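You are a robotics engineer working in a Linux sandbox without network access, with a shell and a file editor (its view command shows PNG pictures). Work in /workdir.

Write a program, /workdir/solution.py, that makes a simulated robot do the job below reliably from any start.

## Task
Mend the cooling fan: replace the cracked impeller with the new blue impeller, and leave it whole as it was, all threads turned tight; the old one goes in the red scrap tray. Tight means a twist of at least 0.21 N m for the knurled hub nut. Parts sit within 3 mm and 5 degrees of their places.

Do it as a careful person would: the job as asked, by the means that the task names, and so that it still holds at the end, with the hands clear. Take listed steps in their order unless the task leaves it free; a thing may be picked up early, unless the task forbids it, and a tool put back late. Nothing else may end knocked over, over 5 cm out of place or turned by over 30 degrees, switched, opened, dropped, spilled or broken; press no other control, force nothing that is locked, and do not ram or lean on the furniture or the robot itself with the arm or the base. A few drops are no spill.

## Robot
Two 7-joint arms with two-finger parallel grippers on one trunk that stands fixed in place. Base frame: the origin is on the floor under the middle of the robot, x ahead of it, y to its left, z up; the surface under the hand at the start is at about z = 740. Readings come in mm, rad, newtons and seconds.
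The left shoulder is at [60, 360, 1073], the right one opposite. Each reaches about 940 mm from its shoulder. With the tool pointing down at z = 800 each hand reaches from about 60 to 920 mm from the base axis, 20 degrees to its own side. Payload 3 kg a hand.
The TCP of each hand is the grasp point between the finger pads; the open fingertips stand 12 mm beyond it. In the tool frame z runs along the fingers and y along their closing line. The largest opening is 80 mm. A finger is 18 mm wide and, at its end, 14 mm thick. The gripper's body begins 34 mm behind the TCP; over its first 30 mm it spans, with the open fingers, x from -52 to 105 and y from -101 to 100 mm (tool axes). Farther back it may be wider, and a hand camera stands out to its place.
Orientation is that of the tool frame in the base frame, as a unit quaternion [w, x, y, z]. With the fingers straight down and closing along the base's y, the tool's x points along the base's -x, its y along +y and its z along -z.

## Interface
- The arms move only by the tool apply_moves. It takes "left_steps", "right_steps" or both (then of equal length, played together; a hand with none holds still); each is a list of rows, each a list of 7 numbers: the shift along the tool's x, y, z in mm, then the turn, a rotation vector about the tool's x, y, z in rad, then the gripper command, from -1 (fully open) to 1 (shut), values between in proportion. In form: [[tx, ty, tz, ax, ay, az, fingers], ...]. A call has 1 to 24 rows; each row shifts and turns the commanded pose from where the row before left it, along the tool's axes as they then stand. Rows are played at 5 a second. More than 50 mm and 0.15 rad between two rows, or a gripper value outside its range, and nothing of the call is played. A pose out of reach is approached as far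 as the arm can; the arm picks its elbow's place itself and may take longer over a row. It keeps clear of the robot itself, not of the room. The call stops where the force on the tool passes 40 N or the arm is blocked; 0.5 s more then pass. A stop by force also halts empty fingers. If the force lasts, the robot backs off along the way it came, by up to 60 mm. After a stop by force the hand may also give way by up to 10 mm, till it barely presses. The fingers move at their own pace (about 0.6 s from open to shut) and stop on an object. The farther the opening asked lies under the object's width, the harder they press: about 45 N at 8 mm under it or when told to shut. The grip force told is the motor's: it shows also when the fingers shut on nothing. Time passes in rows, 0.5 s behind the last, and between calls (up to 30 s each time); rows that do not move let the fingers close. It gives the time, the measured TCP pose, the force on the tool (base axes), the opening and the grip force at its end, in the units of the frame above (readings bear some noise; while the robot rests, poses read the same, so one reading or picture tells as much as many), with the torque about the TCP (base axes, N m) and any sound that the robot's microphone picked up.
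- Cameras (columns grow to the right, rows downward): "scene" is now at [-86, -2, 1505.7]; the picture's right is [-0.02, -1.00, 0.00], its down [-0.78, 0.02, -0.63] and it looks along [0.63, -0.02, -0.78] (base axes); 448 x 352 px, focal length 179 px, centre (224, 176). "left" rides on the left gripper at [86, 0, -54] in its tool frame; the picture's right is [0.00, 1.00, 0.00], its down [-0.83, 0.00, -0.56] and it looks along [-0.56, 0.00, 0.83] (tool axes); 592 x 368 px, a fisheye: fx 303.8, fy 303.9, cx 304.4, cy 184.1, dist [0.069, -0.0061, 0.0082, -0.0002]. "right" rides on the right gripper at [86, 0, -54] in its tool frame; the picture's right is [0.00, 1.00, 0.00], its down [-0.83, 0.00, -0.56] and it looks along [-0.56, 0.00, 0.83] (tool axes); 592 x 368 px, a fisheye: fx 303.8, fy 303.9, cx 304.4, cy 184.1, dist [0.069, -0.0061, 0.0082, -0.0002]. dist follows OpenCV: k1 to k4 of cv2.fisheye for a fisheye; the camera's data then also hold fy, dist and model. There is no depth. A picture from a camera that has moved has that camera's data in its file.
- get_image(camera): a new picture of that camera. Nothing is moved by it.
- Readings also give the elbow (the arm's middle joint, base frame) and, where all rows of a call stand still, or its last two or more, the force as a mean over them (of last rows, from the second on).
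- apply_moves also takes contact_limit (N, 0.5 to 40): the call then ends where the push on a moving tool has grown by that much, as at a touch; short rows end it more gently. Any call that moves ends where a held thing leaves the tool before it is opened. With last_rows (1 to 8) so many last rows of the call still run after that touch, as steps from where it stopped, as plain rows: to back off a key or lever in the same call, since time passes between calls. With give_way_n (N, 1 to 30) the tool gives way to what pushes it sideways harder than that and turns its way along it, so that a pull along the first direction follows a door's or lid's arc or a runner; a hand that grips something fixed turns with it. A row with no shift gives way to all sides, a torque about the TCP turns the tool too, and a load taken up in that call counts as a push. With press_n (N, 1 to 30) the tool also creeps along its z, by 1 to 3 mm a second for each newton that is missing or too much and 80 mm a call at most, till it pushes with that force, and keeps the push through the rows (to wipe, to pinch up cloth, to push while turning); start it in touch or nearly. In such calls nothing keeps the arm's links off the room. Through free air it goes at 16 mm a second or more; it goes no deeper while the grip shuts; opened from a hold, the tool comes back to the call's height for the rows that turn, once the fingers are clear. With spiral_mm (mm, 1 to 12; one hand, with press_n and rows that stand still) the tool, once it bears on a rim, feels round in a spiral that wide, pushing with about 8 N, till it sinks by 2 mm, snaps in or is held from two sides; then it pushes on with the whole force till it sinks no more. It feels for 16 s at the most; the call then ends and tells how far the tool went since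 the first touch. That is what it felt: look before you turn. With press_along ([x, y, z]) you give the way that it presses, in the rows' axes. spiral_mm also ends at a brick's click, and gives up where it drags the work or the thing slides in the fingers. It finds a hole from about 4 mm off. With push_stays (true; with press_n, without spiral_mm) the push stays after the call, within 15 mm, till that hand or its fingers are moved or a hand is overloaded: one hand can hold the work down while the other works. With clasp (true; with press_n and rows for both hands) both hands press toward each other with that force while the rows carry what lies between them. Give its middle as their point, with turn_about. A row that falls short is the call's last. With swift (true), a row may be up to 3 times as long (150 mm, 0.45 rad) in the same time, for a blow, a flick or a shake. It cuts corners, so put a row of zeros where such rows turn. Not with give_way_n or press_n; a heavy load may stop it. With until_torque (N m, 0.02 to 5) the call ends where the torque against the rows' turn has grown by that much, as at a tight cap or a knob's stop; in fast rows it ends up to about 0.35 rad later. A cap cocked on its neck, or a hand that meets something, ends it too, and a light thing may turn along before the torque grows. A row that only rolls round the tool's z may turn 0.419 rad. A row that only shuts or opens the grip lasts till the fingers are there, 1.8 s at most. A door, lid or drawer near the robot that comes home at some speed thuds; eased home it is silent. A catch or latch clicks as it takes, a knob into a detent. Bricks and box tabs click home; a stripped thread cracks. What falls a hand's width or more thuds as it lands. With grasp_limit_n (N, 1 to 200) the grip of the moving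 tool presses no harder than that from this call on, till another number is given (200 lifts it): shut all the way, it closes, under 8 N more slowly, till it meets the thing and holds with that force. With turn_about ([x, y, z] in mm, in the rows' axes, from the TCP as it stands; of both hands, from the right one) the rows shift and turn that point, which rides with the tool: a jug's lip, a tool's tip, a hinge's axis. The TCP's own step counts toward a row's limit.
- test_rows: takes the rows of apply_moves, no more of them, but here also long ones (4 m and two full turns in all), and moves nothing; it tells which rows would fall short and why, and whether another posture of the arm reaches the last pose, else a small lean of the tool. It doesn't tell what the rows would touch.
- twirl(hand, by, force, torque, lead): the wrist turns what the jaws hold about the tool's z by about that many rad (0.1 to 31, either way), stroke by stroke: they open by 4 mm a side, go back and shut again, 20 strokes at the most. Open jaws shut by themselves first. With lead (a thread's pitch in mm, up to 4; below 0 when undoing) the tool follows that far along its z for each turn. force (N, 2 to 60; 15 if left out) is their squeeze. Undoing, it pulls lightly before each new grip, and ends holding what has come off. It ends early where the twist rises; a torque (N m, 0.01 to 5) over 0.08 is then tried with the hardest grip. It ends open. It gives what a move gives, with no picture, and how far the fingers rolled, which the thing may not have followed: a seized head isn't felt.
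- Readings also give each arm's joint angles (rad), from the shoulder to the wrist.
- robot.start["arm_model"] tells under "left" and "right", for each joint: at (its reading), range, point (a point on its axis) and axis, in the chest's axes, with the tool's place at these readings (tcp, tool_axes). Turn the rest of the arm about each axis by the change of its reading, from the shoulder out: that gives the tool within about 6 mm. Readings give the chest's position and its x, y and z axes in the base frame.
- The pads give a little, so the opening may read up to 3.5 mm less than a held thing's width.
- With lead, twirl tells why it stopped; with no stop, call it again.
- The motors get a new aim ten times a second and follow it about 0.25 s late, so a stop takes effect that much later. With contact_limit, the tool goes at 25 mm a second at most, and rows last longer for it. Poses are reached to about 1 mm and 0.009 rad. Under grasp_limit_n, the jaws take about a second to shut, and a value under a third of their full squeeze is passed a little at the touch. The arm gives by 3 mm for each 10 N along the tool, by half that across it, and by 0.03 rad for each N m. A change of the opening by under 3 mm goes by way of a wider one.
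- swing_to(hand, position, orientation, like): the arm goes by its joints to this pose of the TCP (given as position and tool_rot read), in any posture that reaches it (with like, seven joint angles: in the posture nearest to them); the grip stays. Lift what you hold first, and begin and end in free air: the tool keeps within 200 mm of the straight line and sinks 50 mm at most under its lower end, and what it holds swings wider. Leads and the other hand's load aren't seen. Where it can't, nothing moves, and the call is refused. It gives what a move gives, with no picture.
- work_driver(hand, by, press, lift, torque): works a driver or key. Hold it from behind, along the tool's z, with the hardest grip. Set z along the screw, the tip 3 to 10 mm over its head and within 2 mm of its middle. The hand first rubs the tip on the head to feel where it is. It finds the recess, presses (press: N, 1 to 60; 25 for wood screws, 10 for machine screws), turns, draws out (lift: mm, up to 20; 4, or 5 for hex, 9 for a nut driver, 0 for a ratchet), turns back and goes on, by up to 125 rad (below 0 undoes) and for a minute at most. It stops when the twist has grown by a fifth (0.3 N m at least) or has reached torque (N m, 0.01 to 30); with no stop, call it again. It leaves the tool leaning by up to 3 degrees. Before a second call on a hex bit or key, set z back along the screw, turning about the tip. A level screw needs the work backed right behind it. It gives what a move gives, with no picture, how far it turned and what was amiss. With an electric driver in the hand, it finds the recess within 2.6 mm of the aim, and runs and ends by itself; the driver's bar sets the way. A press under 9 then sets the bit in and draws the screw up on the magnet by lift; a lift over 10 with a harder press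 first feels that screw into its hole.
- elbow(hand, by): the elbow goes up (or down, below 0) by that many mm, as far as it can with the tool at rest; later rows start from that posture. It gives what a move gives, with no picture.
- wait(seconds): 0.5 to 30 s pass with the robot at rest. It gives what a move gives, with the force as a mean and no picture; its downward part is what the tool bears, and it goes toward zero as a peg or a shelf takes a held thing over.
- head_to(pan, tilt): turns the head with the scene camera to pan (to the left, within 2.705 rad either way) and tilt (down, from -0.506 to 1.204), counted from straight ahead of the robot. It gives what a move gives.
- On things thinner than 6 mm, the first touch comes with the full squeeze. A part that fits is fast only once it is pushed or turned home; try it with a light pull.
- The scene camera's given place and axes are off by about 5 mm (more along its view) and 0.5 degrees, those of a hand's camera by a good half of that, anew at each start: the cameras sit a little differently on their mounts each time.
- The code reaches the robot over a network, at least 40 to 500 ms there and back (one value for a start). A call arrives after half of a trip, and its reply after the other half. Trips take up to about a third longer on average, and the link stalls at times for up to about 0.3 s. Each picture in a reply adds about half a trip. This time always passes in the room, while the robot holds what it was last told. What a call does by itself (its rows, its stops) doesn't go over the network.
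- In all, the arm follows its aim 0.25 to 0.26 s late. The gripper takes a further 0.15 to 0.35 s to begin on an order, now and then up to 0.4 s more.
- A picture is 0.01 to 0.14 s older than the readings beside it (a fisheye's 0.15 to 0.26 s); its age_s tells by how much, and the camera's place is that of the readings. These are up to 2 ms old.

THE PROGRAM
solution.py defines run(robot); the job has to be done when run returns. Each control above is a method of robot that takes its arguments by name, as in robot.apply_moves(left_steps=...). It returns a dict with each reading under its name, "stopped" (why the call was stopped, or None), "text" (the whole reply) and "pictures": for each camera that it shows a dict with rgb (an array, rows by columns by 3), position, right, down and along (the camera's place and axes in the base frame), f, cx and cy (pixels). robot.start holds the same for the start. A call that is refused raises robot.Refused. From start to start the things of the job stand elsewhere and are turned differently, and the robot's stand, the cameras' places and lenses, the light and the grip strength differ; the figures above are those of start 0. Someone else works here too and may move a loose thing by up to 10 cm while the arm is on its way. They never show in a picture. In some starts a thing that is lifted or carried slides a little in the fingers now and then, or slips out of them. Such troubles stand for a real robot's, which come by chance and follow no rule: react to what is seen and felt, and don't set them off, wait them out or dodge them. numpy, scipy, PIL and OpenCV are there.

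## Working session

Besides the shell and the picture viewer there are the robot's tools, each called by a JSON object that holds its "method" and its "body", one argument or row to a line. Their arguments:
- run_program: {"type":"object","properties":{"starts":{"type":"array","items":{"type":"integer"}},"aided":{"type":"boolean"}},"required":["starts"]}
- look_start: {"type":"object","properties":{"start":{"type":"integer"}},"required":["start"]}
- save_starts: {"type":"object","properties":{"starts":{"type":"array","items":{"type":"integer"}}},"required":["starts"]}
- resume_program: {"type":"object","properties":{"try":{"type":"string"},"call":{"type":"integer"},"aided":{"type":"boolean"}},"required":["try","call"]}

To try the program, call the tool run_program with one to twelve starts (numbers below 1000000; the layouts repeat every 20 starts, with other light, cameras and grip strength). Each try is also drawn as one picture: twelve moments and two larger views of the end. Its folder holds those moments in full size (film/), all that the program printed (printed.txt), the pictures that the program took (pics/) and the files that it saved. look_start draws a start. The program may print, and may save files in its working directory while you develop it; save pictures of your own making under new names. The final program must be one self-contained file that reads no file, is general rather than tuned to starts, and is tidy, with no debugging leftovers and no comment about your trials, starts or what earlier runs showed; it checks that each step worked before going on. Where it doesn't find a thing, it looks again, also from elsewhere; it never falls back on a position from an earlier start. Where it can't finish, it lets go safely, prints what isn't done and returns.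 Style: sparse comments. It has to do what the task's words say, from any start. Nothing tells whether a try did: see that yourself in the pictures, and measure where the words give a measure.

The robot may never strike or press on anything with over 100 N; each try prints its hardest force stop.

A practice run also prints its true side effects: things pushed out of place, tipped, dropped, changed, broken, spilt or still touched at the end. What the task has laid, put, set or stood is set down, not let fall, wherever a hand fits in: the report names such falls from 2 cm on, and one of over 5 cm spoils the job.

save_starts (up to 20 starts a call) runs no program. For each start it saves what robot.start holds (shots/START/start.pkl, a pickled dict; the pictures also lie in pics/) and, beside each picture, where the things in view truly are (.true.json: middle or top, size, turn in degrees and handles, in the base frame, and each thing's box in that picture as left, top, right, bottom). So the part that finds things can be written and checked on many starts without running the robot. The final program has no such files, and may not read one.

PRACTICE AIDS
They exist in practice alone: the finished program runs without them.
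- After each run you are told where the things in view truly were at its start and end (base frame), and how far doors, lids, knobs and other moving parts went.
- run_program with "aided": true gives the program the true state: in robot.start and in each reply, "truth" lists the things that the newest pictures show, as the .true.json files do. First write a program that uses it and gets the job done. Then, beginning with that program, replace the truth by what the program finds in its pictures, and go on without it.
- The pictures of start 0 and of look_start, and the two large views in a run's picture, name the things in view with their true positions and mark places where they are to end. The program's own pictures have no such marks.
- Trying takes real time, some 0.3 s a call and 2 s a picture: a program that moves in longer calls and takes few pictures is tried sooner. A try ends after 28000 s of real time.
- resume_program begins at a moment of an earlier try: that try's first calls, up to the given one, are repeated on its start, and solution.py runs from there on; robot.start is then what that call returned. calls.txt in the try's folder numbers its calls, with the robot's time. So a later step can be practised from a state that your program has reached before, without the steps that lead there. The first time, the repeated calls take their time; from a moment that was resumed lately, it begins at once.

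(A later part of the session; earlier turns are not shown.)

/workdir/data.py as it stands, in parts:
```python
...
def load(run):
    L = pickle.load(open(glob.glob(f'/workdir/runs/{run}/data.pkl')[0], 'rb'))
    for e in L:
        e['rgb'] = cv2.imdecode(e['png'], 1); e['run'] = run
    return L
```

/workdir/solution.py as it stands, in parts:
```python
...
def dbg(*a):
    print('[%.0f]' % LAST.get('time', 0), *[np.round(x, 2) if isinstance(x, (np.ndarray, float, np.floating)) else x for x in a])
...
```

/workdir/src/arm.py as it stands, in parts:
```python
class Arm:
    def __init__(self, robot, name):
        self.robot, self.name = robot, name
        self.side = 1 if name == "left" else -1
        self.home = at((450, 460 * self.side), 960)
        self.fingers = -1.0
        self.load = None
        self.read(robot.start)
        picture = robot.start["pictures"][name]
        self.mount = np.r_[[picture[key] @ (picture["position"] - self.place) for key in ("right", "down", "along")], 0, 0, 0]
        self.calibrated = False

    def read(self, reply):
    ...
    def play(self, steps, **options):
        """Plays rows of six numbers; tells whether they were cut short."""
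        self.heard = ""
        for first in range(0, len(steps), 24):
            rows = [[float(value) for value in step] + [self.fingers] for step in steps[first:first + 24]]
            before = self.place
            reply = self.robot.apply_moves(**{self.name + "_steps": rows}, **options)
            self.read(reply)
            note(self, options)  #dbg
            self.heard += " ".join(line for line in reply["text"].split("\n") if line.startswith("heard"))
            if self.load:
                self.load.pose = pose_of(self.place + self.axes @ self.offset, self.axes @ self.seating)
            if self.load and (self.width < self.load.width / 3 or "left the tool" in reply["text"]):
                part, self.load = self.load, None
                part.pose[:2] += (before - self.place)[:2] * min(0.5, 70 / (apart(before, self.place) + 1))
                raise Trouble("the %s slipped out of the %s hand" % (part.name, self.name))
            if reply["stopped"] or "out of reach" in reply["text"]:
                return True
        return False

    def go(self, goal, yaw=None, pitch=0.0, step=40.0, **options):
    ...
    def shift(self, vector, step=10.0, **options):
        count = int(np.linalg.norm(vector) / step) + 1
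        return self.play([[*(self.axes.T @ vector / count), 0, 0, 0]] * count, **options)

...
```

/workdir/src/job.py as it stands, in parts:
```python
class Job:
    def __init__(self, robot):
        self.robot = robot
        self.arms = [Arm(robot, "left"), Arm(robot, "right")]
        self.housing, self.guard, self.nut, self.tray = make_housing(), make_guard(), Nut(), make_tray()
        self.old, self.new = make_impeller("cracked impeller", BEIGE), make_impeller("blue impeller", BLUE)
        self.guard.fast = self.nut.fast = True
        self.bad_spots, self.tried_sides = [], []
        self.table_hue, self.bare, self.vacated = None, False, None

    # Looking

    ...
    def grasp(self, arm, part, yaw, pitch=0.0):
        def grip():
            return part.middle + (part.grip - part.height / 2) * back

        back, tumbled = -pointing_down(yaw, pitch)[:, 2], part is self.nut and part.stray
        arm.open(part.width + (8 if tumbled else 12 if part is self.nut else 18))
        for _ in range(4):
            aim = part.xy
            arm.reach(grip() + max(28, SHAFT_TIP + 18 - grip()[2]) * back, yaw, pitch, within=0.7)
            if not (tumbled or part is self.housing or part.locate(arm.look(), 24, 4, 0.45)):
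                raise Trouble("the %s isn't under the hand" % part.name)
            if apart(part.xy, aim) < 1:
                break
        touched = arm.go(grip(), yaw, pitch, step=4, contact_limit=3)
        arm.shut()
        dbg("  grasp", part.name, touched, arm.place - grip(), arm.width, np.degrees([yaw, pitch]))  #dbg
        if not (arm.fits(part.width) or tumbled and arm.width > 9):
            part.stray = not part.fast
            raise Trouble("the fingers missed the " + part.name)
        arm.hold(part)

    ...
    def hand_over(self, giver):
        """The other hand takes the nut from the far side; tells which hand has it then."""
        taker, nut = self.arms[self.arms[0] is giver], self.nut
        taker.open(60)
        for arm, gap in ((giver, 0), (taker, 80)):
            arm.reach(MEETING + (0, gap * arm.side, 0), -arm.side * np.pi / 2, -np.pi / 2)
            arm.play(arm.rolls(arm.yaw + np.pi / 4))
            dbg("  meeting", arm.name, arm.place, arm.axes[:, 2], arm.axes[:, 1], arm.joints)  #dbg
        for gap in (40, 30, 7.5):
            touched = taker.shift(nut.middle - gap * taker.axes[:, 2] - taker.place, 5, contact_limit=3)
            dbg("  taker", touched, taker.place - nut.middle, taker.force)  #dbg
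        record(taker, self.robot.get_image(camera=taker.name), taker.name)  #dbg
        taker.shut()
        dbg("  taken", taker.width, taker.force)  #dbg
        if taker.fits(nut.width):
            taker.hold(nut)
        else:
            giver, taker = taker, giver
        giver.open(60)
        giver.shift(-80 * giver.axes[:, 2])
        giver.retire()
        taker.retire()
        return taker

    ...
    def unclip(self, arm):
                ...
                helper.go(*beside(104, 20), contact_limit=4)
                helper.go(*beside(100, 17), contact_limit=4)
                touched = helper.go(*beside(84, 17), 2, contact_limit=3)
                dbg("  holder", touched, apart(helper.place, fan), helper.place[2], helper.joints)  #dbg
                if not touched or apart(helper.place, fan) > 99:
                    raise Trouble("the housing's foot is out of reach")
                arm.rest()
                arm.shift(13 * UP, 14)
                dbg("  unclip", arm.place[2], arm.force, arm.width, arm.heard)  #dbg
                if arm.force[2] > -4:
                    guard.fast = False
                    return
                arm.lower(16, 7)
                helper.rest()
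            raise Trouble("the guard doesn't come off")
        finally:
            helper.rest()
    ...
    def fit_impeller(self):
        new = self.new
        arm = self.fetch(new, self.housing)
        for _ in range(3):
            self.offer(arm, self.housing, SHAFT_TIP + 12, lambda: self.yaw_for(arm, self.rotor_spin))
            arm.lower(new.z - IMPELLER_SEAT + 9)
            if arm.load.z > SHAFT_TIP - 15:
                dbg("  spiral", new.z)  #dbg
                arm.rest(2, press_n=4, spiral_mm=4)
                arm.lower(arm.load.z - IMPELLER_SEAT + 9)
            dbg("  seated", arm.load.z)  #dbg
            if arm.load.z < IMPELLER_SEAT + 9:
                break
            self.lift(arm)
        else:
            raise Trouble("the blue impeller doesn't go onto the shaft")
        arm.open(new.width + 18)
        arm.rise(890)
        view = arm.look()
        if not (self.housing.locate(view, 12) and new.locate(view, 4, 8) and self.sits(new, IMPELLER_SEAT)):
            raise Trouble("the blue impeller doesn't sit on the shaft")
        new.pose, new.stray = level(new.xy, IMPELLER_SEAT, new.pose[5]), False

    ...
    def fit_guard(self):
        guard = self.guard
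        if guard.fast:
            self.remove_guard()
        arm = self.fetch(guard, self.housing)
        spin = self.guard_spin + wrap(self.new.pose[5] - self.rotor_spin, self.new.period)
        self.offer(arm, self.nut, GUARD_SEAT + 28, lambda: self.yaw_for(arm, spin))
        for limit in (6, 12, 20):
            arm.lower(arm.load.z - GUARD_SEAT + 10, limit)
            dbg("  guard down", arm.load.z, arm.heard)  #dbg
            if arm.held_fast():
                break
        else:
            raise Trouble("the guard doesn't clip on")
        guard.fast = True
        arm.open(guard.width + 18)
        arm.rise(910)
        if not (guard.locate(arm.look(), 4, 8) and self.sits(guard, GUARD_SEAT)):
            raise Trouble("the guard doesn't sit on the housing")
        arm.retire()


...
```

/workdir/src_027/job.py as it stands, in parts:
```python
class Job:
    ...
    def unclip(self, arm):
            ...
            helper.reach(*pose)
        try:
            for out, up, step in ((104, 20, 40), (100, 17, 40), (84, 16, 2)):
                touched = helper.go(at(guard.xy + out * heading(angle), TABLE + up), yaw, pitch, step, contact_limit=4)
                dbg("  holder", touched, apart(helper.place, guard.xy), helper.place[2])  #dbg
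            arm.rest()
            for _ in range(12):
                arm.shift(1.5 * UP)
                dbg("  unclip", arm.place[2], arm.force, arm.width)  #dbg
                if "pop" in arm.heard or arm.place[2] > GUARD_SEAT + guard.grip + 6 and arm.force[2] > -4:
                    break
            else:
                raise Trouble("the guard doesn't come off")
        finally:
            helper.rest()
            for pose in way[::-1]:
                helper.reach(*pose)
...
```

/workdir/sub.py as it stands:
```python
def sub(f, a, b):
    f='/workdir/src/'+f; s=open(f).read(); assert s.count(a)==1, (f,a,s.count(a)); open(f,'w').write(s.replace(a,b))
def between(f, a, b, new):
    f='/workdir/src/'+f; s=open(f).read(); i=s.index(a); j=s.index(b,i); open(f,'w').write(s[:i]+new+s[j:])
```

{"method": "run_program", "body": {
  "starts": [52,53,54,55,56,57,58,59,60,61,62,43],
  "aided": true
}}

```text
start 52: the program ran to its end; ended at 789 s after 538 calls; force stops 0; side effects: none; picture: runs/048_start52/film.png
truly, at the start (base frame, mm): fan housing middle [653.0, 37.0, 770.0], turned -70.0 degrees; blue impeller middle [636.0, 260.0, 756.0], turned 175.0 degrees; knurled hub nut middle [653.0, 37.0, 795.0], turned -70.0 degrees; finger guard middle [653.0, 37.0, 808.0], turned -70.0 degrees; cracked impeller middle [653.0, 37.0, 772.0], turned -70.0 degrees; red scrap tray top [636.0, -240.0, 744.0], turned -96.0 degrees; red scrap tray middle [636.0, -240.0, 754.0], turned -96.0 degrees; leaflet middle [894.0, -55.0, 873.0], turned -86.0 degrees
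truly, at the end (base frame, mm): fan housing middle [644.0, 39.0, 770.0], turned -76.0 degrees; blue impeller middle [644.0, 39.0, 772.0], turned 68.0 degrees; knurled hub nut middle [644.0, 39.0, 795.0], turned 150.0 degrees; finger guard middle [644.0, 39.0, 808.0], turned -76.0 degrees; cracked impeller middle [634.0, -240.0, 760.0], turned -85.0 degrees; red scrap tray top [636.0, -240.0, 744.0], turned -96.0 degrees; red scrap tray middle [636.0, -240.0, 754.0], turned -96.0 degrees
[292] While trying to put the cracked impeller in the tray: the cracked impeller slipped out of the right hand
[499] While trying to screw the hub nut tight: the nut slipped out of the left hand
[789] The fan is mended.

start 53: the program ran to its end; ended at 578 s after 423 calls; force stops 0; side effects: none; picture: runs/048_start53/film.png
truly, at the start (base frame, mm): fan housing middle [612.0, -16.0, 770.0], turned -73.0 degrees; blue impeller middle [400.0, 93.0, 756.0], turned -13.0 degrees; knurled hub nut middle [612.0, -16.0, 795.0], turned -73.0 degrees; finger guard middle [612.0, -16.0, 808.0], turned -73.0 degrees; cracked impeller middle [612.0, -16.0, 772.0], turned -73.0 degrees; red scrap tray top [606.0, -282.0, 744.0], turned -65.0 degrees; red scrap tray middle [606.0, -282.0, 754.0], turned -65.0 degrees; leaflet middle [864.0, 5.0, 873.0], turned -93.0 degrees
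truly, at the end (base frame, mm): fan housing middle [609.0, -18.0, 770.0], turned -73.0 degrees; blue impeller middle [609.0, -17.0, 772.0], turned -2.0 degrees; knurled hub nut middle [609.0, -18.0, 795.0], turned -52.0 degrees; finger guard middle [609.0, -18.0, 808.0], turned -74.0 degrees; cracked impeller middle [607.0, -281.0, 760.0], turned -71.0 degrees; red scrap tray top [606.0, -282.0, 744.0], turned -65.0 degrees; red scrap tray middle [606.0, -282.0, 754.0], turned -65.0 degrees
[578] The fan is mended.

start 54: the program ran to its end; ended at 626 s after 417 calls; force stops 0; side effects: none; picture: runs/048_start54/film.png
truly, at the start (base frame, mm): fan housing middle [747.0, -117.0, 770.0], turned -74.0 degrees; blue impeller middle [764.0, 113.0, 756.0], turned 180.0 degrees; knurled hub nut middle [747.0, -117.0, 795.0], turned -74.0 degrees; finger guard middle [747.0, -117.0, 808.0], turned -74.0 degrees; cracked impeller middle [747.0, -117.0, 772.0], turned -74.0 degrees; red scrap tray top [610.0, -348.0, 744.0], turned -86.0 degrees; red scrap tray middle [610.0, -348.0, 754.0], turned -86.0 degrees
truly, at the end (base frame, mm): fan housing middle [743.0, -114.0, 770.0], turned -73.0 degrees; blue impeller middle [743.0, -113.0, 772.0], turned -145.0 degrees; knurled hub nut middle [743.0, -114.0, 795.0], turned -32.0 degrees; finger guard middle [743.0, -114.0, 808.0], turned -73.0 degrees; cracked impeller middle [610.0, -348.0, 760.0], turned -74.0 degrees; red scrap tray top [610.0, -348.0, 744.0], turned -86.0 degrees; red scrap tray middle [610.0, -348.0, 754.0], turned -86.0 degrees
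[626] The fan is mended.

start 55: the program ran to its end; ended at 600 s after 369 calls; force stops 0; side effects: none; picture: runs/048_start55/film.png
truly, at the start (base frame, mm): fan housing middle [560.0, 54.0, 770.0], turned -81.0 degrees; blue impeller middle [631.0, 276.0, 756.0], turned -96.0 degrees; knurled hub nut middle [560.0, 54.0, 795.0], turned -81.0 degrees; finger guard middle [560.0, 54.0, 808.0], turned -81.0 degrees; cracked impeller middle [560.0, 54.0, 772.0], turned -81.0 degrees; red scrap tray top [679.0, -244.0, 744.0], turned -95.0 degrees; red scrap tray middle [679.0, -244.0, 754.0], turned -95.0 degrees
truly, at the end (base frame, mm): fan housing middle [556.0, 56.0, 770.0], turned -84.0 degrees; blue impeller middle [556.0, 56.0, 772.0], turned -85.0 degrees; knurled hub nut middle [556.0, 56.0, 795.0], turned -116.0 degrees; finger guard middle [556.0, 56.0, 808.0], turned -85.0 degrees; cracked impeller middle [679.0, -243.0, 760.0], turned -79.0 degrees; red scrap tray top [679.0, -244.0, 744.0], turned -95.0 degrees; red scrap tray middle [679.0, -244.0, 754.0], turned -95.0 degrees
[600] The fan is mended.

start 56: the program ran to its end; ended at 711 s after 380 calls; force stops 0; side effects: none; picture: runs/048_start56/film.png
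truly, at the start (base frame, mm): fan housing middle [599.0, 13.0, 770.0], turned -46.0 degrees; blue impeller middle [611.0, 286.0, 756.0], turned 90.0 degrees; knurled hub nut middle [599.0, 13.0, 795.0], turned -46.0 degrees; finger guard middle [599.0, 13.0, 808.0], turned -46.0 degrees; cracked impeller middle [599.0, 13.0, 772.0], turned -46.0 degrees; red scrap tray top [622.0, -249.0, 744.0], turned -56.0 degrees; red scrap tray middle [622.0, -249.0, 754.0], turned -56.0 degrees
truly, at the end (base frame, mm): fan housing middle [595.0, 15.0, 770.0], turned -47.0 degrees; blue impeller middle [595.0, 16.0, 772.0], turned 96.0 degrees; knurled hub nut middle [595.0, 15.0, 795.0], turned -175.0 degrees; finger guard middle [595.0, 15.0, 808.0], turned -48.0 degrees; cracked impeller middle [623.0, -249.0, 760.0], turned -45.0 degrees; red scrap tray top [622.0, -250.0, 744.0], turned -56.0 degrees; red scrap tray middle [622.0, -250.0, 754.0], turned -56.0 degrees
[710] The fan is mended.

start 57: the program ran to its end; ended at 619 s after 402 calls; force stops 0; side effects: none; picture: runs/048_start57/film.png
truly, at the start (base frame, mm): fan housing middle [568.0, -50.0, 770.0], turned -69.0 degrees; blue impeller middle [632.0, 222.0, 756.0], turned 30.0 degrees; knurled hub nut middle [568.0, -50.0, 795.0], turned -69.0 degrees; finger guard middle [568.0, -50.0, 808.0], turned -69.0 degrees; cracked impeller middle [568.0, -50.0, 772.0], turned -69.0 degrees; red scrap tray top [610.0, -278.0, 744.0], turned -91.0 degrees; red scrap tray middle [610.0, -278.0, 754.0], turned -91.0 degrees
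truly, at the end (base frame, mm): fan housing middle [563.0, -53.0, 770.0], turned -68.0 degrees; blue impeller middle [563.0, -53.0, 772.0], turned -69.0 degrees; knurled hub nut middle [563.0, -53.0, 795.0], turned -3.0 degrees; finger guard middle [563.0, -53.0, 808.0], turned -70.0 degrees; cracked impeller middle [611.0, -278.0, 760.0], turned -67.0 degrees; red scrap tray top [610.0, -278.0, 744.0], turned -91.0 degrees; red scrap tray middle [610.0, -278.0, 754.0], turned -91.0 degrees
[120] While trying to take the guard off: the guard slipped out of the right hand
[556] While trying to clip the guard on: the guard slipped out of the right hand
[619] The fan is mended.

start 58: the program ran to its end; ended at 645 s after 363 calls; force stops 0; side effects: none; picture: runs/048_start58/film.png
truly, at the start (base frame, mm): fan housing middle [622.0, -94.0, 770.0], turned -73.0 degrees; blue impeller middle [563.0, 145.0, 756.0], turned 75.0 degrees; knurled hub nut middle [622.0, -94.0, 795.0], turned -73.0 degrees; finger guard middle [622.0, -94.0, 808.0], turned -73.0 degrees; cracked impeller middle [622.0, -94.0, 772.0], turned -73.0 degrees; red scrap tray top [625.0, -392.0, 744.0], turned -62.0 degrees; red scrap tray middle [625.0, -392.0, 754.0], turned -62.0 degrees; leaflet middle [926.0, -46.0, 873.0], turned -91.0 degrees
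truly, at the end (base frame, mm): fan housing middle [620.0, -98.0, 770.0], turned -75.0 degrees; blue impeller middle [620.0, -98.0, 772.0], turned 66.0 degrees; knurled hub nut middle [620.0, -98.0, 795.0], turned -22.0 degrees; finger guard middle [620.0, -98.0, 808.0], turned -77.0 degrees; cracked impeller middle [624.0, -392.0, 760.0], turned -72.0 degrees; red scrap tray top [625.0, -392.0, 744.0], turned -62.0 degrees; red scrap tray middle [625.0, -392.0, 754.0], turned -62.0 degrees
[645] The fan is mended.

start 59: the program ran to its end; ended at 778 s after 454 calls; force stops 0; side effects: none; picture: runs/048_start59/film.png
truly, at the start (base frame, mm): fan housing middle [758.0, 94.0, 770.0], turned -72.0 degrees; blue impeller middle [685.0, 325.0, 756.0], turned 145.0 degrees; knurled hub nut middle [758.0, 94.0, 795.0], turned -72.0 degrees; finger guard middle [758.0, 94.0, 808.0], turned -72.0 degrees; cracked impeller middle [758.0, 94.0, 772.0], turned -72.0 degrees; red scrap tray top [732.0, -189.0, 744.0], turned -67.0 degrees; red scrap tray middle [732.0, -189.0, 754.0], turned -67.0 degrees
truly, at the end (base frame, mm): fan housing middle [754.0, 98.0, 770.0], turned -72.0 degrees; blue impeller middle [754.0, 98.0, 772.0], turned 144.0 degrees; knurled hub nut middle [754.0, 98.0, 795.0], turned -87.0 degrees; finger guard middle [754.0, 98.0, 808.0], turned -72.0 degrees; cracked impeller middle [729.0, -189.0, 760.0], turned -76.0 degrees; red scrap tray top [732.0, -189.0, 744.0], turned -67.0 degrees; red scrap tray middle [732.0, -189.0, 754.0], turned -67.0 degrees
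[96] While trying to take the guard off: the guard slipped out of the left hand
[143] While trying to take the guard off: the guard is stuck
[778] The fan is mended.

start 60: the program ran to its end; ended at 654 s after 410 calls; force stops 0; side effects: none; picture: runs/048_start60/film.png
truly, at the start (base frame, mm): fan housing middle [479.0, 3.0, 770.0], turned -108.0 degrees; blue impeller middle [591.0, 336.0, 756.0], turned -85.0 degrees; knurled hub nut middle [479.0, 3.0, 795.0], turned -108.0 degrees; finger guard middle [479.0, 3.0, 808.0], turned -108.0 degrees; cracked impeller middle [479.0, 3.0, 772.0], turned -108.0 degrees; red scrap tray top [592.0, -272.0, 744.0], turned -99.0 degrees; red scrap tray middle [592.0, -272.0, 754.0], turned -99.0 degrees; leaflet middle [851.0, 12.0, 873.0], turned -80.0 degrees
truly, at the end (base frame, mm): fan housing middle [483.0, 8.0, 770.0], turned -110.0 degrees; blue impeller middle [484.0, 8.0, 772.0], turned 176.0 degrees; knurled hub nut middle [483.0, 8.0, 795.0], turned -85.0 degrees; finger guard middle [483.0, 8.0, 808.0], turned -111.0 degrees; cracked impeller middle [592.0, -272.0, 760.0], turned -106.0 degrees; red scrap tray top [592.0, -272.0, 744.0], turned -99.0 degrees; red scrap tray middle [592.0, -272.0, 754.0], turned -99.0 degrees
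[654] The fan is mended.

start 61: the program ran to its end; ended at 545 s after 359 calls; force stops 0; side effects: none; picture: runs/048_start61/film.png
truly, at the start (base frame, mm): fan housing middle [540.0, 53.0, 770.0], turned -112.0 degrees; blue impeller middle [723.0, 278.0, 756.0], turned 86.0 degrees; knurled hub nut middle [540.0, 53.0, 795.0], turned -112.0 degrees; finger guard middle [540.0, 53.0, 808.0], turned -112.0 degrees; cracked impeller middle [540.0, 52.0, 772.0], turned -112.0 degrees; red scrap tray top [670.0, -254.0, 744.0], turned -91.0 degrees; red scrap tray middle [670.0, -254.0, 754.0], turned -91.0 degrees; leaflet middle [887.0, -74.0, 873.0], turned -90.0 degrees; green parts bin middle [905.0, -490.0, 777.0], turned -87.0 degrees
truly, at the end (base frame, mm): fan housing middle [526.0, 58.0, 770.0], turned -115.0 degrees; blue impeller middle [526.0, 58.0, 772.0], turned 100.0 degrees; knurled hub nut middle [526.0, 58.0, 795.0], turned -154.0 degrees; finger guard middle [526.0, 58.0, 808.0], turned -116.0 degrees; cracked impeller middle [669.0, -254.0, 760.0], turned -111.0 degrees; red scrap tray top [670.0, -254.0, 744.0], turned -91.0 degrees; red scrap tray middle [670.0, -254.0, 754.0], turned -91.0 degrees
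[545] The fan is mended.

start 62: the program ran to its end; ended at 656 s after 366 calls; force stops 0; side effects: none; picture: runs/048_start62/film.png
truly, at the start (base frame, mm): fan housing middle [640.0, 127.0, 770.0], turned -87.0 degrees; blue impeller middle [597.0, 376.0, 756.0], turned -12.0 degrees; knurled hub nut middle [640.0, 127.0, 795.0], turned -87.0 degrees; finger guard middle [640.0, 127.0, 808.0], turned -87.0 degrees; cracked impeller middle [640.0, 127.0, 772.0], turned -87.0 degrees; red scrap tray top [644.0, -137.0, 744.0], turned -115.0 degrees; red scrap tray middle [644.0, -137.0, 754.0], turned -115.0 degrees
truly, at the end (base frame, mm): fan housing middle [632.0, 127.0, 770.0], turned -89.0 degrees; blue impeller middle [632.0, 127.0, 772.0], turned -17.0 degrees; knurled hub nut middle [632.0, 127.0, 795.0], turned 147.0 degrees; finger guard middle [632.0, 127.0, 808.0], turned -89.0 degrees; cracked impeller middle [642.0, -137.0, 760.0], turned -87.0 degrees; red scrap tray top [644.0, -137.0, 744.0], turned -115.0 degrees; red scrap tray middle [644.0, -137.0, 754.0], turned -115.0 degrees
[656] The fan is mended.

start 43: the program ran to its end; ended at 651 s after 406 calls; force stops 0; side effects: none; picture: runs/048_start43/film.png
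truly, at the start (base frame, mm): fan housing middle [615.0, -59.0, 770.0], turned -78.0 degrees; blue impeller middle [659.0, 188.0, 756.0], turned 98.0 degrees; knurled hub nut middle [615.0, -59.0, 795.0], turned -78.0 degrees; finger guard middle [615.0, -59.0, 808.0], turned -78.0 degrees; cracked impeller middle [615.0, -60.0, 772.0], turned -78.0 degrees; red scrap tray top [610.0, -312.0, 744.0], turned -103.0 degrees; red scrap tray middle [610.0, -312.0, 754.0], turned -103.0 degrees; leaflet middle [909.0, 58.0, 873.0], turned -91.0 degrees
truly, at the end (base frame, mm): fan housing middle [610.0, -59.0, 770.0], turned -77.0 degrees; blue impeller middle [610.0, -59.0, 772.0], turned 66.0 degrees; knurled hub nut middle [610.0, -59.0, 795.0], turned -10.0 degrees; finger guard middle [610.0, -59.0, 808.0], turned -78.0 degrees; cracked impeller middle [607.0, -312.0, 760.0], turned -77.0 degrees; red scrap tray top [610.0, -312.0, 744.0], turned -103.0 degrees; red scrap tray middle [610.0, -312.0, 754.0], turned -103.0 degrees
[122] While trying to take the guard off: the guard slipped out of the right hand
[651] The fan is mended.
```

```bash
cd /workdir && for d in runs/048_start*; do echo -n "$d: "; grep "  tighten" $d/log.txt | awk '{printf "%s | ", substr($0,1,75)}'; echo; done; ls runs/048_start52; cat runs/048_start52/printed.txt | tail -20
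```

```text
runs/048_start43: [594]   tighten 787.4 [610.9 -58.3 805.3] 12.09 0.32 [0.0, 0.0, 0.11, 0.16, | 
runs/048_start52: [722]   tighten 787.95 [643.4  37.8 805. ] 34.88 0.31 [0.0, 0.0, 0.01, 0.02 | 
runs/048_start53: [519]   tighten 787.26 [610.4 -16.  804. ] 26.61 0.31 [0.0, 0.0, 0.11, 0.1, | 
runs/048_start54: [570]   tighten 787.95 [ 743.6 -113.2  804. ] 24.79 0.31 [0.0, 0.0, 0.1, 0. | 
runs/048_start55: [542]   tighten 787.91 [555.7  54.9 803.9] 27.73 0.3 [0.0, 0.0, 0.16, 0.14, | 
runs/048_start56: [642]   tighten 788.26 [595.8  15.5 804.7] 25.05 0.3 [0.0, 0.0, 0.1, 0.11,  | 
runs/048_start57: [532]   tighten 788.31 [562.6 -53.1 805.1] 13.58 0.32 [0.0, 0.0, 0.14, 0.2, | 
runs/048_start58: [590]   tighten 788.01 [620.7 -97.  805. ] 21.02 0.33 [0.0, 0.0, 0.14, 0.11 | 
runs/048_start59: [713]   tighten 788.23 [754.8  98.5 805.1] 12.36 0.33 [0.0, 0.0, 0.13, 0.21 | 
runs/048_start60: [590]   tighten 787.59 [483.4   7.2 802.7] 31.2 0.27 [0.0, 0.0, 0.18, 0.09, | [601]   tighten 787.94 [484.1   8.3 806. ] 3.7 0.32 [0.0, 0.0, 0.33, 0.29,  | 
runs/048_start61: [500]   tighten 787.87 [527.3  56.6 805. ] 33.82 0.3 [0.0, 0.0, 0.05, 0.07, | 
runs/048_start62: [599]   tighten 788.14 [632.7 128.1 805.2] 13.43 0.31 [0.0, 0.0, 0.12, 0.11 | 
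calls.txt
data.pkl
film
film.png
log.txt
pics
printed.txt
solution.py
[292] While trying to put the cracked impeller in the tray: the cracked impeller slipped out of the right hand
[499] While trying to screw the hub nut tight: the nut slipped out of the left hand
[789] The fan is mended.
```

View /workdir/runs/048_start52/film.png

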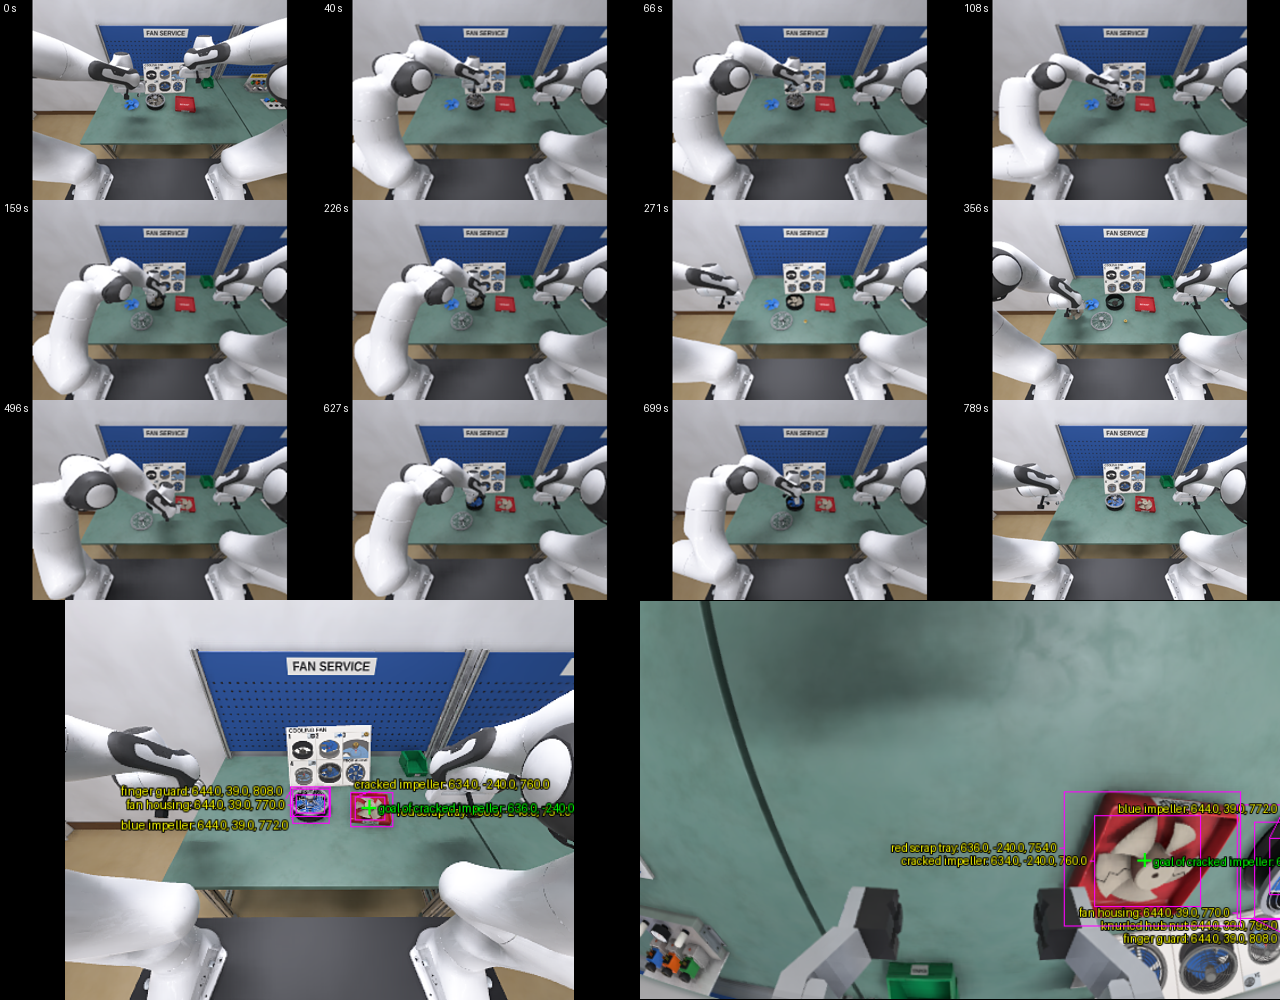

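```bash
cd /workdir && cat > /tmp/ed2.py <<'E'
import sys; sys.path.insert(0,'/workdir')
from sub import *
sub('arm.py', '''        self.heard = ""
''', '')
sub('arm.py', '''            self.heard += " ".join(line for line in reply["text"].split("\\n") if line.startswith("heard"))
''', '')
sub('job.py', ', arm.width, arm.heard)  #dbg', ', arm.width)  #dbg')
sub('job.py', 'arm.load.z, arm.heard)  #dbg', 'arm.load.z)  #dbg')
sub('job.py', '        touched = arm.go(grip(), yaw', '        arm.go(grip(), yaw')
sub('job.py', 'dbg("  grasp", part.name, touched, ', 'dbg("  grasp", part.name, ')
sub('job.py', '            touched = taker.shift(', '            taker.shift(')
sub('job.py', 'dbg("  taker", touched, ', 'dbg("  taker", ')
sub('job.py', '''        self.table_hue, self.bare, self.vacated = None, False, None
''', '''        self.table_hue, self.bare, self.vacated = None, False, None
        self.guard_spin = self.rotor_spin = None
''')
sub('arm.py', '''        self.load = None
        self.read(robot.start)''', '''        self.load = self.offset = self.seating = None
        self.read(robot.start)''')
E
python /tmp/ed2.py && ./mk.sh final && (python -m pyflakes solution.py 2>&1 || true) && grep -n "dbg\|record(\|note(\|seen(\|gauge\|truth\|open(['\"]" solution.py; awk 'length>130' solution.py | wc -l; awk 'length>130' solution.py; grep -n "#" solution.py
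```

```text
1122 ../solution.py
python3.13: No module named pyflakes
0
14:# Heights of the parts' undersides.
58:# A pose is x, y, z of the middle of a part's underside, its lean about x and y, and its spin.
328:        # Upside down, its disc lies 4 mm lower.
391:        # The last joint tells which whole turn the yaw is on.
531:    # Looking
643:    # Handling
656:            # The fingers close along the neighbour's edge, and the hand leans away from the housing's rim.
861:    # The steps
```

{"method": "run_program", "body": {
  "starts": [63,64,65,66,67,68,69,70,71,72,73,74]
}}

```text
start 63: the program ran to its end; ended at 567 s after 368 calls; force stops 0; side effects: none; picture: runs/049_start63/film.png
truly, at the start (base frame, mm): fan housing middle [615.0, -59.0, 770.0], turned -78.0 degrees; blue impeller middle [659.0, 188.0, 756.0], turned 98.0 degrees; knurled hub nut middle [615.0, -59.0, 795.0], turned -78.0 degrees; finger guard middle [615.0, -59.0, 808.0], turned -78.0 degrees; cracked impeller middle [615.0, -60.0, 772.0], turned -78.0 degrees; red scrap tray top [610.0, -312.0, 744.0], turned -103.0 degrees; red scrap tray middle [610.0, -312.0, 754.0], turned -103.0 degrees; leaflet middle [909.0, 58.0, 873.0], turned -91.0 degrees
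truly, at the end (base frame, mm): fan housing middle [609.0, -59.0, 770.0], turned -76.0 degrees; blue impeller middle [609.0, -58.0, 772.0], turned 67.0 degrees; knurled hub nut middle [609.0, -59.0, 795.0], turned -11.0 degrees; finger guard middle [609.0, -59.0, 808.0], turned -79.0 degrees; cracked impeller middle [610.0, -312.0, 760.0], turned -76.0 degrees; red scrap tray top [610.0, -312.0, 744.0], turned -103.0 degrees; red scrap tray middle [610.0, -312.0, 754.0], turned -103.0 degrees
The fan is mended.

start 64: the program ran to its end; ended at 640 s after 416 calls; force stops 0; side effects: none; picture: runs/049_start64/film.png
truly, at the start (base frame, mm): fan housing middle [685.0, -63.0, 770.0], turned -88.0 degrees; blue impeller middle [558.0, 190.0, 756.0], turned 23.0 degrees; knurled hub nut middle [685.0, -63.0, 795.0], turned -88.0 degrees; finger guard middle [685.0, -63.0, 808.0], turned -88.0 degrees; cracked impeller middle [685.0, -63.0, 772.0], turned -88.0 degrees; red scrap tray top [611.0, -308.0, 744.0], turned -89.0 degrees; red scrap tray middle [611.0, -308.0, 754.0], turned -89.0 degrees; leaflet middle [961.0, 44.0, 873.0], turned -87.0 degrees
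truly, at the end (base frame, mm): fan housing middle [687.0, -64.0, 770.0], turned -87.0 degrees; blue impeller middle [687.0, -64.0, 772.0], turned -16.0 degrees; knurled hub nut middle [687.0, -64.0, 795.0], turned -59.0 degrees; finger guard middle [687.0, -64.0, 808.0], turned -88.0 degrees; cracked impeller middle [612.0, -307.0, 760.0], turned -87.0 degrees; red scrap tray top [611.0, -308.0, 744.0], turned -89.0 degrees; red scrap tray middle [611.0, -308.0, 754.0], turned -89.0 degrees
While trying to take the guard off: the guard slipped out of the right hand
The fan is mended.

start 65: the program ran to its end; ended at 574 s after 392 calls; force stops 0; side effects: none; picture: runs/049_start65/film.png
truly, at the start (base frame, mm): fan housing middle [660.0, 49.0, 770.0], turned -103.0 degrees; blue impeller middle [691.0, 275.0, 756.0], turned -95.0 degrees; knurled hub nut middle [660.0, 49.0, 795.0], turned -103.0 degrees; finger guard middle [660.0, 49.0, 808.0], turned -103.0 degrees; cracked impeller middle [660.0, 49.0, 772.0], turned -103.0 degrees; red scrap tray top [631.0, -271.0, 744.0], turned -111.0 degrees; red scrap tray middle [631.0, -271.0, 754.0], turned -111.0 degrees
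truly, at the end (base frame, mm): fan housing middle [651.0, 53.0, 770.0], turned -105.0 degrees; blue impeller middle [650.0, 53.0, 772.0], turned -106.0 degrees; knurled hub nut middle [651.0, 53.0, 795.0], turned 130.0 degrees; finger guard middle [651.0, 53.0, 808.0], turned -106.0 degrees; cracked impeller middle [630.0, -273.0, 760.0], turned -102.0 degrees; red scrap tray top [631.0, -271.0, 744.0], turned -111.0 degrees; red scrap tray middle [631.0, -271.0, 754.0], turned -111.0 degrees
The fan is mended.

start 66: the program ran to its end; ended at 652 s after 456 calls; force stops 0; side effects: none; picture: runs/049_start66/film.png
truly, at the start (base frame, mm): fan housing middle [613.0, 60.0, 770.0], turned -89.0 degrees; blue impeller middle [677.0, 285.0, 756.0], turned 143.0 degrees; knurled hub nut middle [613.0, 60.0, 795.0], turned -89.0 degrees; finger guard middle [613.0, 60.0, 808.0], turned -89.0 degrees; cracked impeller middle [613.0, 60.0, 772.0], turned -89.0 degrees; red scrap tray top [618.0, -231.0, 744.0], turned -68.0 degrees; red scrap tray middle [618.0, -231.0, 754.0], turned -68.0 degrees; leaflet middle [928.0, -18.0, 873.0], turned -89.0 degrees
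truly, at the end (base frame, mm): fan housing middle [606.0, 64.0, 770.0], turned -91.0 degrees; blue impeller middle [606.0, 65.0, 772.0], turned 123.0 degrees; knurled hub nut middle [606.0, 64.0, 795.0], turned 115.0 degrees; finger guard middle [606.0, 64.0, 808.0], turned -92.0 degrees; cracked impeller middle [618.0, -232.0, 760.0], turned -88.0 degrees; red scrap tray top [618.0, -231.0, 744.0], turned -68.0 degrees; red scrap tray middle [618.0, -231.0, 754.0], turned -68.0 degrees
While trying to put the blue impeller on the shaft: the blue impeller isn't under the hand
While trying to put the blue impeller on the shaft: the blue impeller slipped out of the left hand
The fan is mended.

start 67: the program ran to its end; ended at 539 s after 370 calls; force stops 0; side effects: none; picture: runs/049_start67/film.png
truly, at the start (base frame, mm): fan housing middle [617.0, -36.0, 770.0], turned -91.0 degrees; blue impeller middle [479.0, 182.0, 756.0], turned -78.0 degrees; knurled hub nut middle [617.0, -36.0, 795.0], turned -91.0 degrees; finger guard middle [617.0, -36.0, 808.0], turned -91.0 degrees; cracked impeller middle [617.0, -36.0, 772.0], turned -91.0 degrees; red scrap tray top [504.0, -273.0, 744.0], turned -99.0 degrees; red scrap tray middle [504.0, -273.0, 754.0], turned -99.0 degrees; leaflet middle [873.0, -66.0, 873.0], turned -84.0 degrees
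truly, at the end (base frame, mm): fan housing middle [615.0, -42.0, 770.0], turned -90.0 degrees; blue impeller middle [615.0, -42.0, 772.0], turned -92.0 degrees; knurled hub nut middle [615.0, -42.0, 795.0], turned -75.0 degrees; finger guard middle [615.0, -42.0, 808.0], turned -91.0 degrees; cracked impeller middle [503.0, -273.0, 760.0], turned -89.0 degrees; red scrap tray top [504.0, -273.0, 744.0], turned -99.0 degrees; red scrap tray middle [504.0, -273.0, 754.0], turned -99.0 degrees
The fan is mended.

start 68: the program ran to its end; ended at 593 s after 351 calls; force stops 0; side effects: none; picture: runs/049_start68/film.png
truly, at the start (base frame, mm): fan housing middle [499.0, 31.0, 770.0], turned -56.0 degrees; blue impeller middle [561.0, 265.0, 756.0], turned 178.0 degrees; knurled hub nut middle [499.0, 31.0, 795.0], turned -56.0 degrees; finger guard middle [499.0, 31.0, 808.0], turned -56.0 degrees; cracked impeller middle [499.0, 31.0, 772.0], turned -56.0 degrees; red scrap tray top [556.0, -217.0, 744.0], turned -102.0 degrees; red scrap tray middle [556.0, -217.0, 754.0], turned -102.0 degrees; green parts bin middle [905.0, -440.0, 777.0], turned -87.0 degrees; leaflet middle [824.0, 77.0, 873.0], turned -88.0 degrees
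truly, at the end (base frame, mm): fan housing middle [484.0, 33.0, 770.0], turned -61.0 degrees; blue impeller middle [484.0, 33.0, 772.0], turned 82.0 degrees; knurled hub nut middle [484.0, 33.0, 795.0], turned -100.0 degrees; finger guard middle [484.0, 33.0, 808.0], turned -62.0 degrees; cracked impeller middle [557.0, -217.0, 760.0], turned -55.0 degrees; red scrap tray top [556.0, -217.0, 744.0], turned -102.0 degrees; red scrap tray middle [556.0, -217.0, 754.0], turned -102.0 degrees
The fan is mended.

start 69: the program ran to its end; ended at 692 s after 406 calls; force stops 0; side effects: none; picture: runs/049_start69/film.png
truly, at the start (base frame, mm): fan housing middle [654.0, 33.0, 770.0], turned -109.0 degrees; blue impeller middle [582.0, 276.0, 756.0], turned -39.0 degrees; knurled hub nut middle [654.0, 33.0, 795.0], turned -109.0 degrees; finger guard middle [654.0, 33.0, 808.0], turned -109.0 degrees; cracked impeller middle [654.0, 33.0, 772.0], turned -109.0 degrees; red scrap tray top [547.0, -220.0, 744.0], turned -115.0 degrees; red scrap tray middle [547.0, -220.0, 754.0], turned -115.0 degrees; leaflet middle [905.0, 158.0, 873.0], turned -90.0 degrees; green parts bin middle [905.0, -440.0, 777.0], turned -87.0 degrees
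truly, at the end (base frame, mm): fan housing middle [645.0, 36.0, 770.0], turned -113.0 degrees; blue impeller middle [644.0, 36.0, 772.0], turned -112.0 degrees; knurled hub nut middle [645.0, 36.0, 795.0], turned -139.0 degrees; finger guard middle [645.0, 36.0, 808.0], turned -113.0 degrees; cracked impeller middle [546.0, -221.0, 760.0], turned -109.0 degrees; red scrap tray top [547.0, -220.0, 744.0], turned -115.0 degrees; red scrap tray middle [547.0, -220.0, 754.0], turned -115.0 degrees
While trying to clip the guard on: the fan isn't where it was
The fan is mended.

start 70: the program ran to its end; ended at 645 s after 394 calls; force stops 0; side effects: none; picture: runs/049_start70/film.png
truly, at the start (base frame, mm): fan housing middle [628.0, 72.0, 770.0], turned -119.0 degrees; blue impeller middle [566.0, 321.0, 756.0], turned 129.0 degrees; knurled hub nut middle [628.0, 72.0, 795.0], turned -119.0 degrees; finger guard middle [628.0, 72.0, 808.0], turned -119.0 degrees; cracked impeller middle [628.0, 72.0, 772.0], turned -119.0 degrees; red scrap tray top [553.0, -215.0, 744.0], turned -52.0 degrees; red scrap tray middle [553.0, -215.0, 754.0], turned -52.0 degrees; leaflet middle [897.0, 52.0, 873.0], turned -80.0 degrees
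truly, at the end (base frame, mm): fan housing middle [621.0, 72.0, 770.0], turned -123.0 degrees; blue impeller middle [621.0, 72.0, 772.0], turned 164.0 degrees; knurled hub nut middle [621.0, 72.0, 795.0], turned 84.0 degrees; finger guard middle [621.0, 72.0, 808.0], turned -123.0 degrees; cracked impeller middle [552.0, -216.0, 760.0], turned -119.0 degrees; red scrap tray top [553.0, -215.0, 744.0], turned -52.0 degrees; red scrap tray middle [553.0, -215.0, 754.0], turned -52.0 degrees
The fan is mended.

start 71: the program ran to its end; ended at 621 s after 371 calls; force stops 0; side effects: none; picture: runs/049_start71/film.png
truly, at the start (base frame, mm): fan housing middle [572.0, -119.0, 770.0], turned -114.0 degrees; blue impeller middle [585.0, 125.0, 756.0], turned -147.0 degrees; knurled hub nut middle [572.0, -119.0, 795.0], turned -114.0 degrees; finger guard middle [572.0, -119.0, 808.0], turned -114.0 degrees; cracked impeller middle [572.0, -119.0, 772.0], turned -114.0 degrees; red scrap tray top [567.0, -378.0, 744.0], turned -99.0 degrees; red scrap tray middle [567.0, -378.0, 754.0], turned -99.0 degrees
truly, at the end (base frame, mm): fan housing middle [567.0, -126.0, 770.0], turned -111.0 degrees; blue impeller middle [568.0, -126.0, 772.0], turned 102.0 degrees; knurled hub nut middle [567.0, -126.0, 795.0], turned -74.0 degrees; finger guard middle [567.0, -126.0, 808.0], turned -114.0 degrees; cracked impeller middle [565.0, -379.0, 760.0], turned -111.0 degrees; red scrap tray top [567.0, -378.0, 744.0], turned -99.0 degrees; red scrap tray middle [567.0, -378.0, 754.0], turned -99.0 degrees
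The fan is mended.

start 72: the program ran to its end; ended at 852 s after 465 calls; force stops 0; side effects: none; picture: runs/049_start72/film.png
truly, at the start (base frame, mm): fan housing middle [653.0, 37.0, 770.0], turned -70.0 degrees; blue impeller middle [636.0, 260.0, 756.0], turned 175.0 degrees; knurled hub nut middle [653.0, 37.0, 795.0], turned -70.0 degrees; finger guard middle [653.0, 37.0, 808.0], turned -70.0 degrees; cracked impeller middle [653.0, 37.0, 772.0], turned -70.0 degrees; red scrap tray top [636.0, -240.0, 744.0], turned -96.0 degrees; red scrap tray middle [636.0, -240.0, 754.0], turned -96.0 degrees; leaflet middle [894.0, -55.0, 873.0], turned -86.0 degrees
truly, at the end (base frame, mm): fan housing middle [652.0, 39.0, 770.0], turned -74.0 degrees; blue impeller middle [652.0, 40.0, 772.0], turned 70.0 degrees; knurled hub nut middle [652.0, 39.0, 795.0], turned 157.0 degrees; finger guard middle [652.0, 39.0, 808.0], turned -75.0 degrees; cracked impeller middle [634.0, -242.0, 760.0], turned -70.0 degrees; red scrap tray top [636.0, -240.0, 744.0], turned -96.0 degrees; red scrap tray middle [636.0, -240.0, 754.0], turned -96.0 degrees
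While trying to screw the hub nut tight: the fingers missed the nut
The fan is mended.

start 73: the program ran to its end; ended at 556 s after 393 calls; force stops 0; side effects: none; picture: runs/049_start73/film.png
truly, at the start (base frame, mm): fan housing middle [612.0, -16.0, 770.0], turned -73.0 degrees; blue impeller middle [400.0, 93.0, 756.0], turned -13.0 degrees; knurled hub nut middle [612.0, -16.0, 795.0], turned -73.0 degrees; finger guard middle [612.0, -16.0, 808.0], turned -73.0 degrees; cracked impeller middle [612.0, -16.0, 772.0], turned -73.0 degrees; red scrap tray top [605.0, -283.0, 744.0], turned -65.0 degrees; red scrap tray middle [605.0, -283.0, 754.0], turned -65.0 degrees; leaflet middle [864.0, 5.0, 873.0], turned -93.0 degrees
truly, at the end (base frame, mm): fan housing middle [609.0, -22.0, 770.0], turned -72.0 degrees; blue impeller middle [609.0, -22.0, 772.0], turned -1.0 degrees; knurled hub nut middle [609.0, -22.0, 795.0], turned -49.0 degrees; finger guard middle [609.0, -22.0, 808.0], turned -74.0 degrees; cracked impeller middle [605.0, -282.0, 760.0], turned -72.0 degrees; red scrap tray top [605.0, -283.0, 744.0], turned -65.0 degrees; red scrap tray middle [605.0, -283.0, 754.0], turned -65.0 degrees
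The fan is mended.

start 74: the program ran to its end; ended at 723 s after 480 calls; force stops 0; side effects: none; picture: runs/049_start74/film.png
truly, at the start (base frame, mm): fan housing middle [747.0, -117.0, 770.0], turned -74.0 degrees; blue impeller middle [763.0, 113.0, 756.0], turned -180.0 degrees; knurled hub nut middle [747.0, -117.0, 795.0], turned -74.0 degrees; finger guard middle [747.0, -117.0, 808.0], turned -74.0 degrees; cracked impeller middle [748.0, -117.0, 772.0], turned -74.0 degrees; red scrap tray top [610.0, -348.0, 744.0], turned -86.0 degrees; red scrap tray middle [610.0, -348.0, 754.0], turned -86.0 degrees
truly, at the end (base frame, mm): fan housing middle [743.0, -117.0, 770.0], turned -75.0 degrees; blue impeller middle [743.0, -117.0, 772.0], turned -148.0 degrees; knurled hub nut middle [743.0, -117.0, 795.0], turned 11.0 degrees; finger guard middle [743.0, -117.0, 808.0], turned -75.0 degrees; cracked impeller middle [610.0, -348.0, 760.0], turned -73.0 degrees; red scrap tray top [610.0, -348.0, 744.0], turned -86.0 degrees; red scrap tray middle [610.0, -348.0, 754.0], turned -86.0 degrees
While trying to put the blue impeller on the shaft: the views of the blue impeller don't agree
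While trying to put the blue impeller on the shaft: the blue impeller slipped out of the left hand
While trying to screw the hub nut tight: the nut slipped out of the right hand
The fan is mended.
```

```bash
cd /workdir && cp solution.py v/final_049.py && rm -rf v/src_049 && cp -r src v/src_049 && sed -n '300,304p' runs/049_start63/calls.txt | cut -c1-300; ls runs/049_start63/film runs/049_start63/pics | head -30; ls runs/049_start63/pics | tail -4
python - <<'E'
import cv2, glob, numpy as np
tiles=[]
for s in range(63,75):
    fs=sorted(glob.glob(f'runs/049_start{s}/pics/*.png'))
    im=cv2.imread(fs[-1]); im=cv2.resize(im,(444,276)); cv2.putText(im,str(s),(5,22),0,0.7,(0,255,255),2); tiles.append(im)
cv2.imwrite('v/end049.png',np.vstack([np.hstack(tiles[i:i+3]) for i in range(0,12,3)]))
E
```

```text
300 479.1 s apply_moves
301 479.9 s apply_moves
302 480.0 s get_image
303 481.0 s apply_moves
304 486.3 s apply_moves
runs/049_start63/film:
00_0s.png
01_25s.png
02_52s.png
03_82s.png
04_111s.png
05_138s.png
06_192s.png
07_244s.png
08_302s.png
09_383s.png
10_480s.png
11_567s.png

runs/049_start63/pics:
000_left.json
000_left.png
000_right.json
000_right.png
000_scene.json
000_scene.png
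003_scene.json
003_scene.png
007_left.json
007_left.png
010_left.json
010_left.png
013_left.json
013_left.png
017_left.json
400_right.json
400_right.png
408_right.json
408_right.png
```

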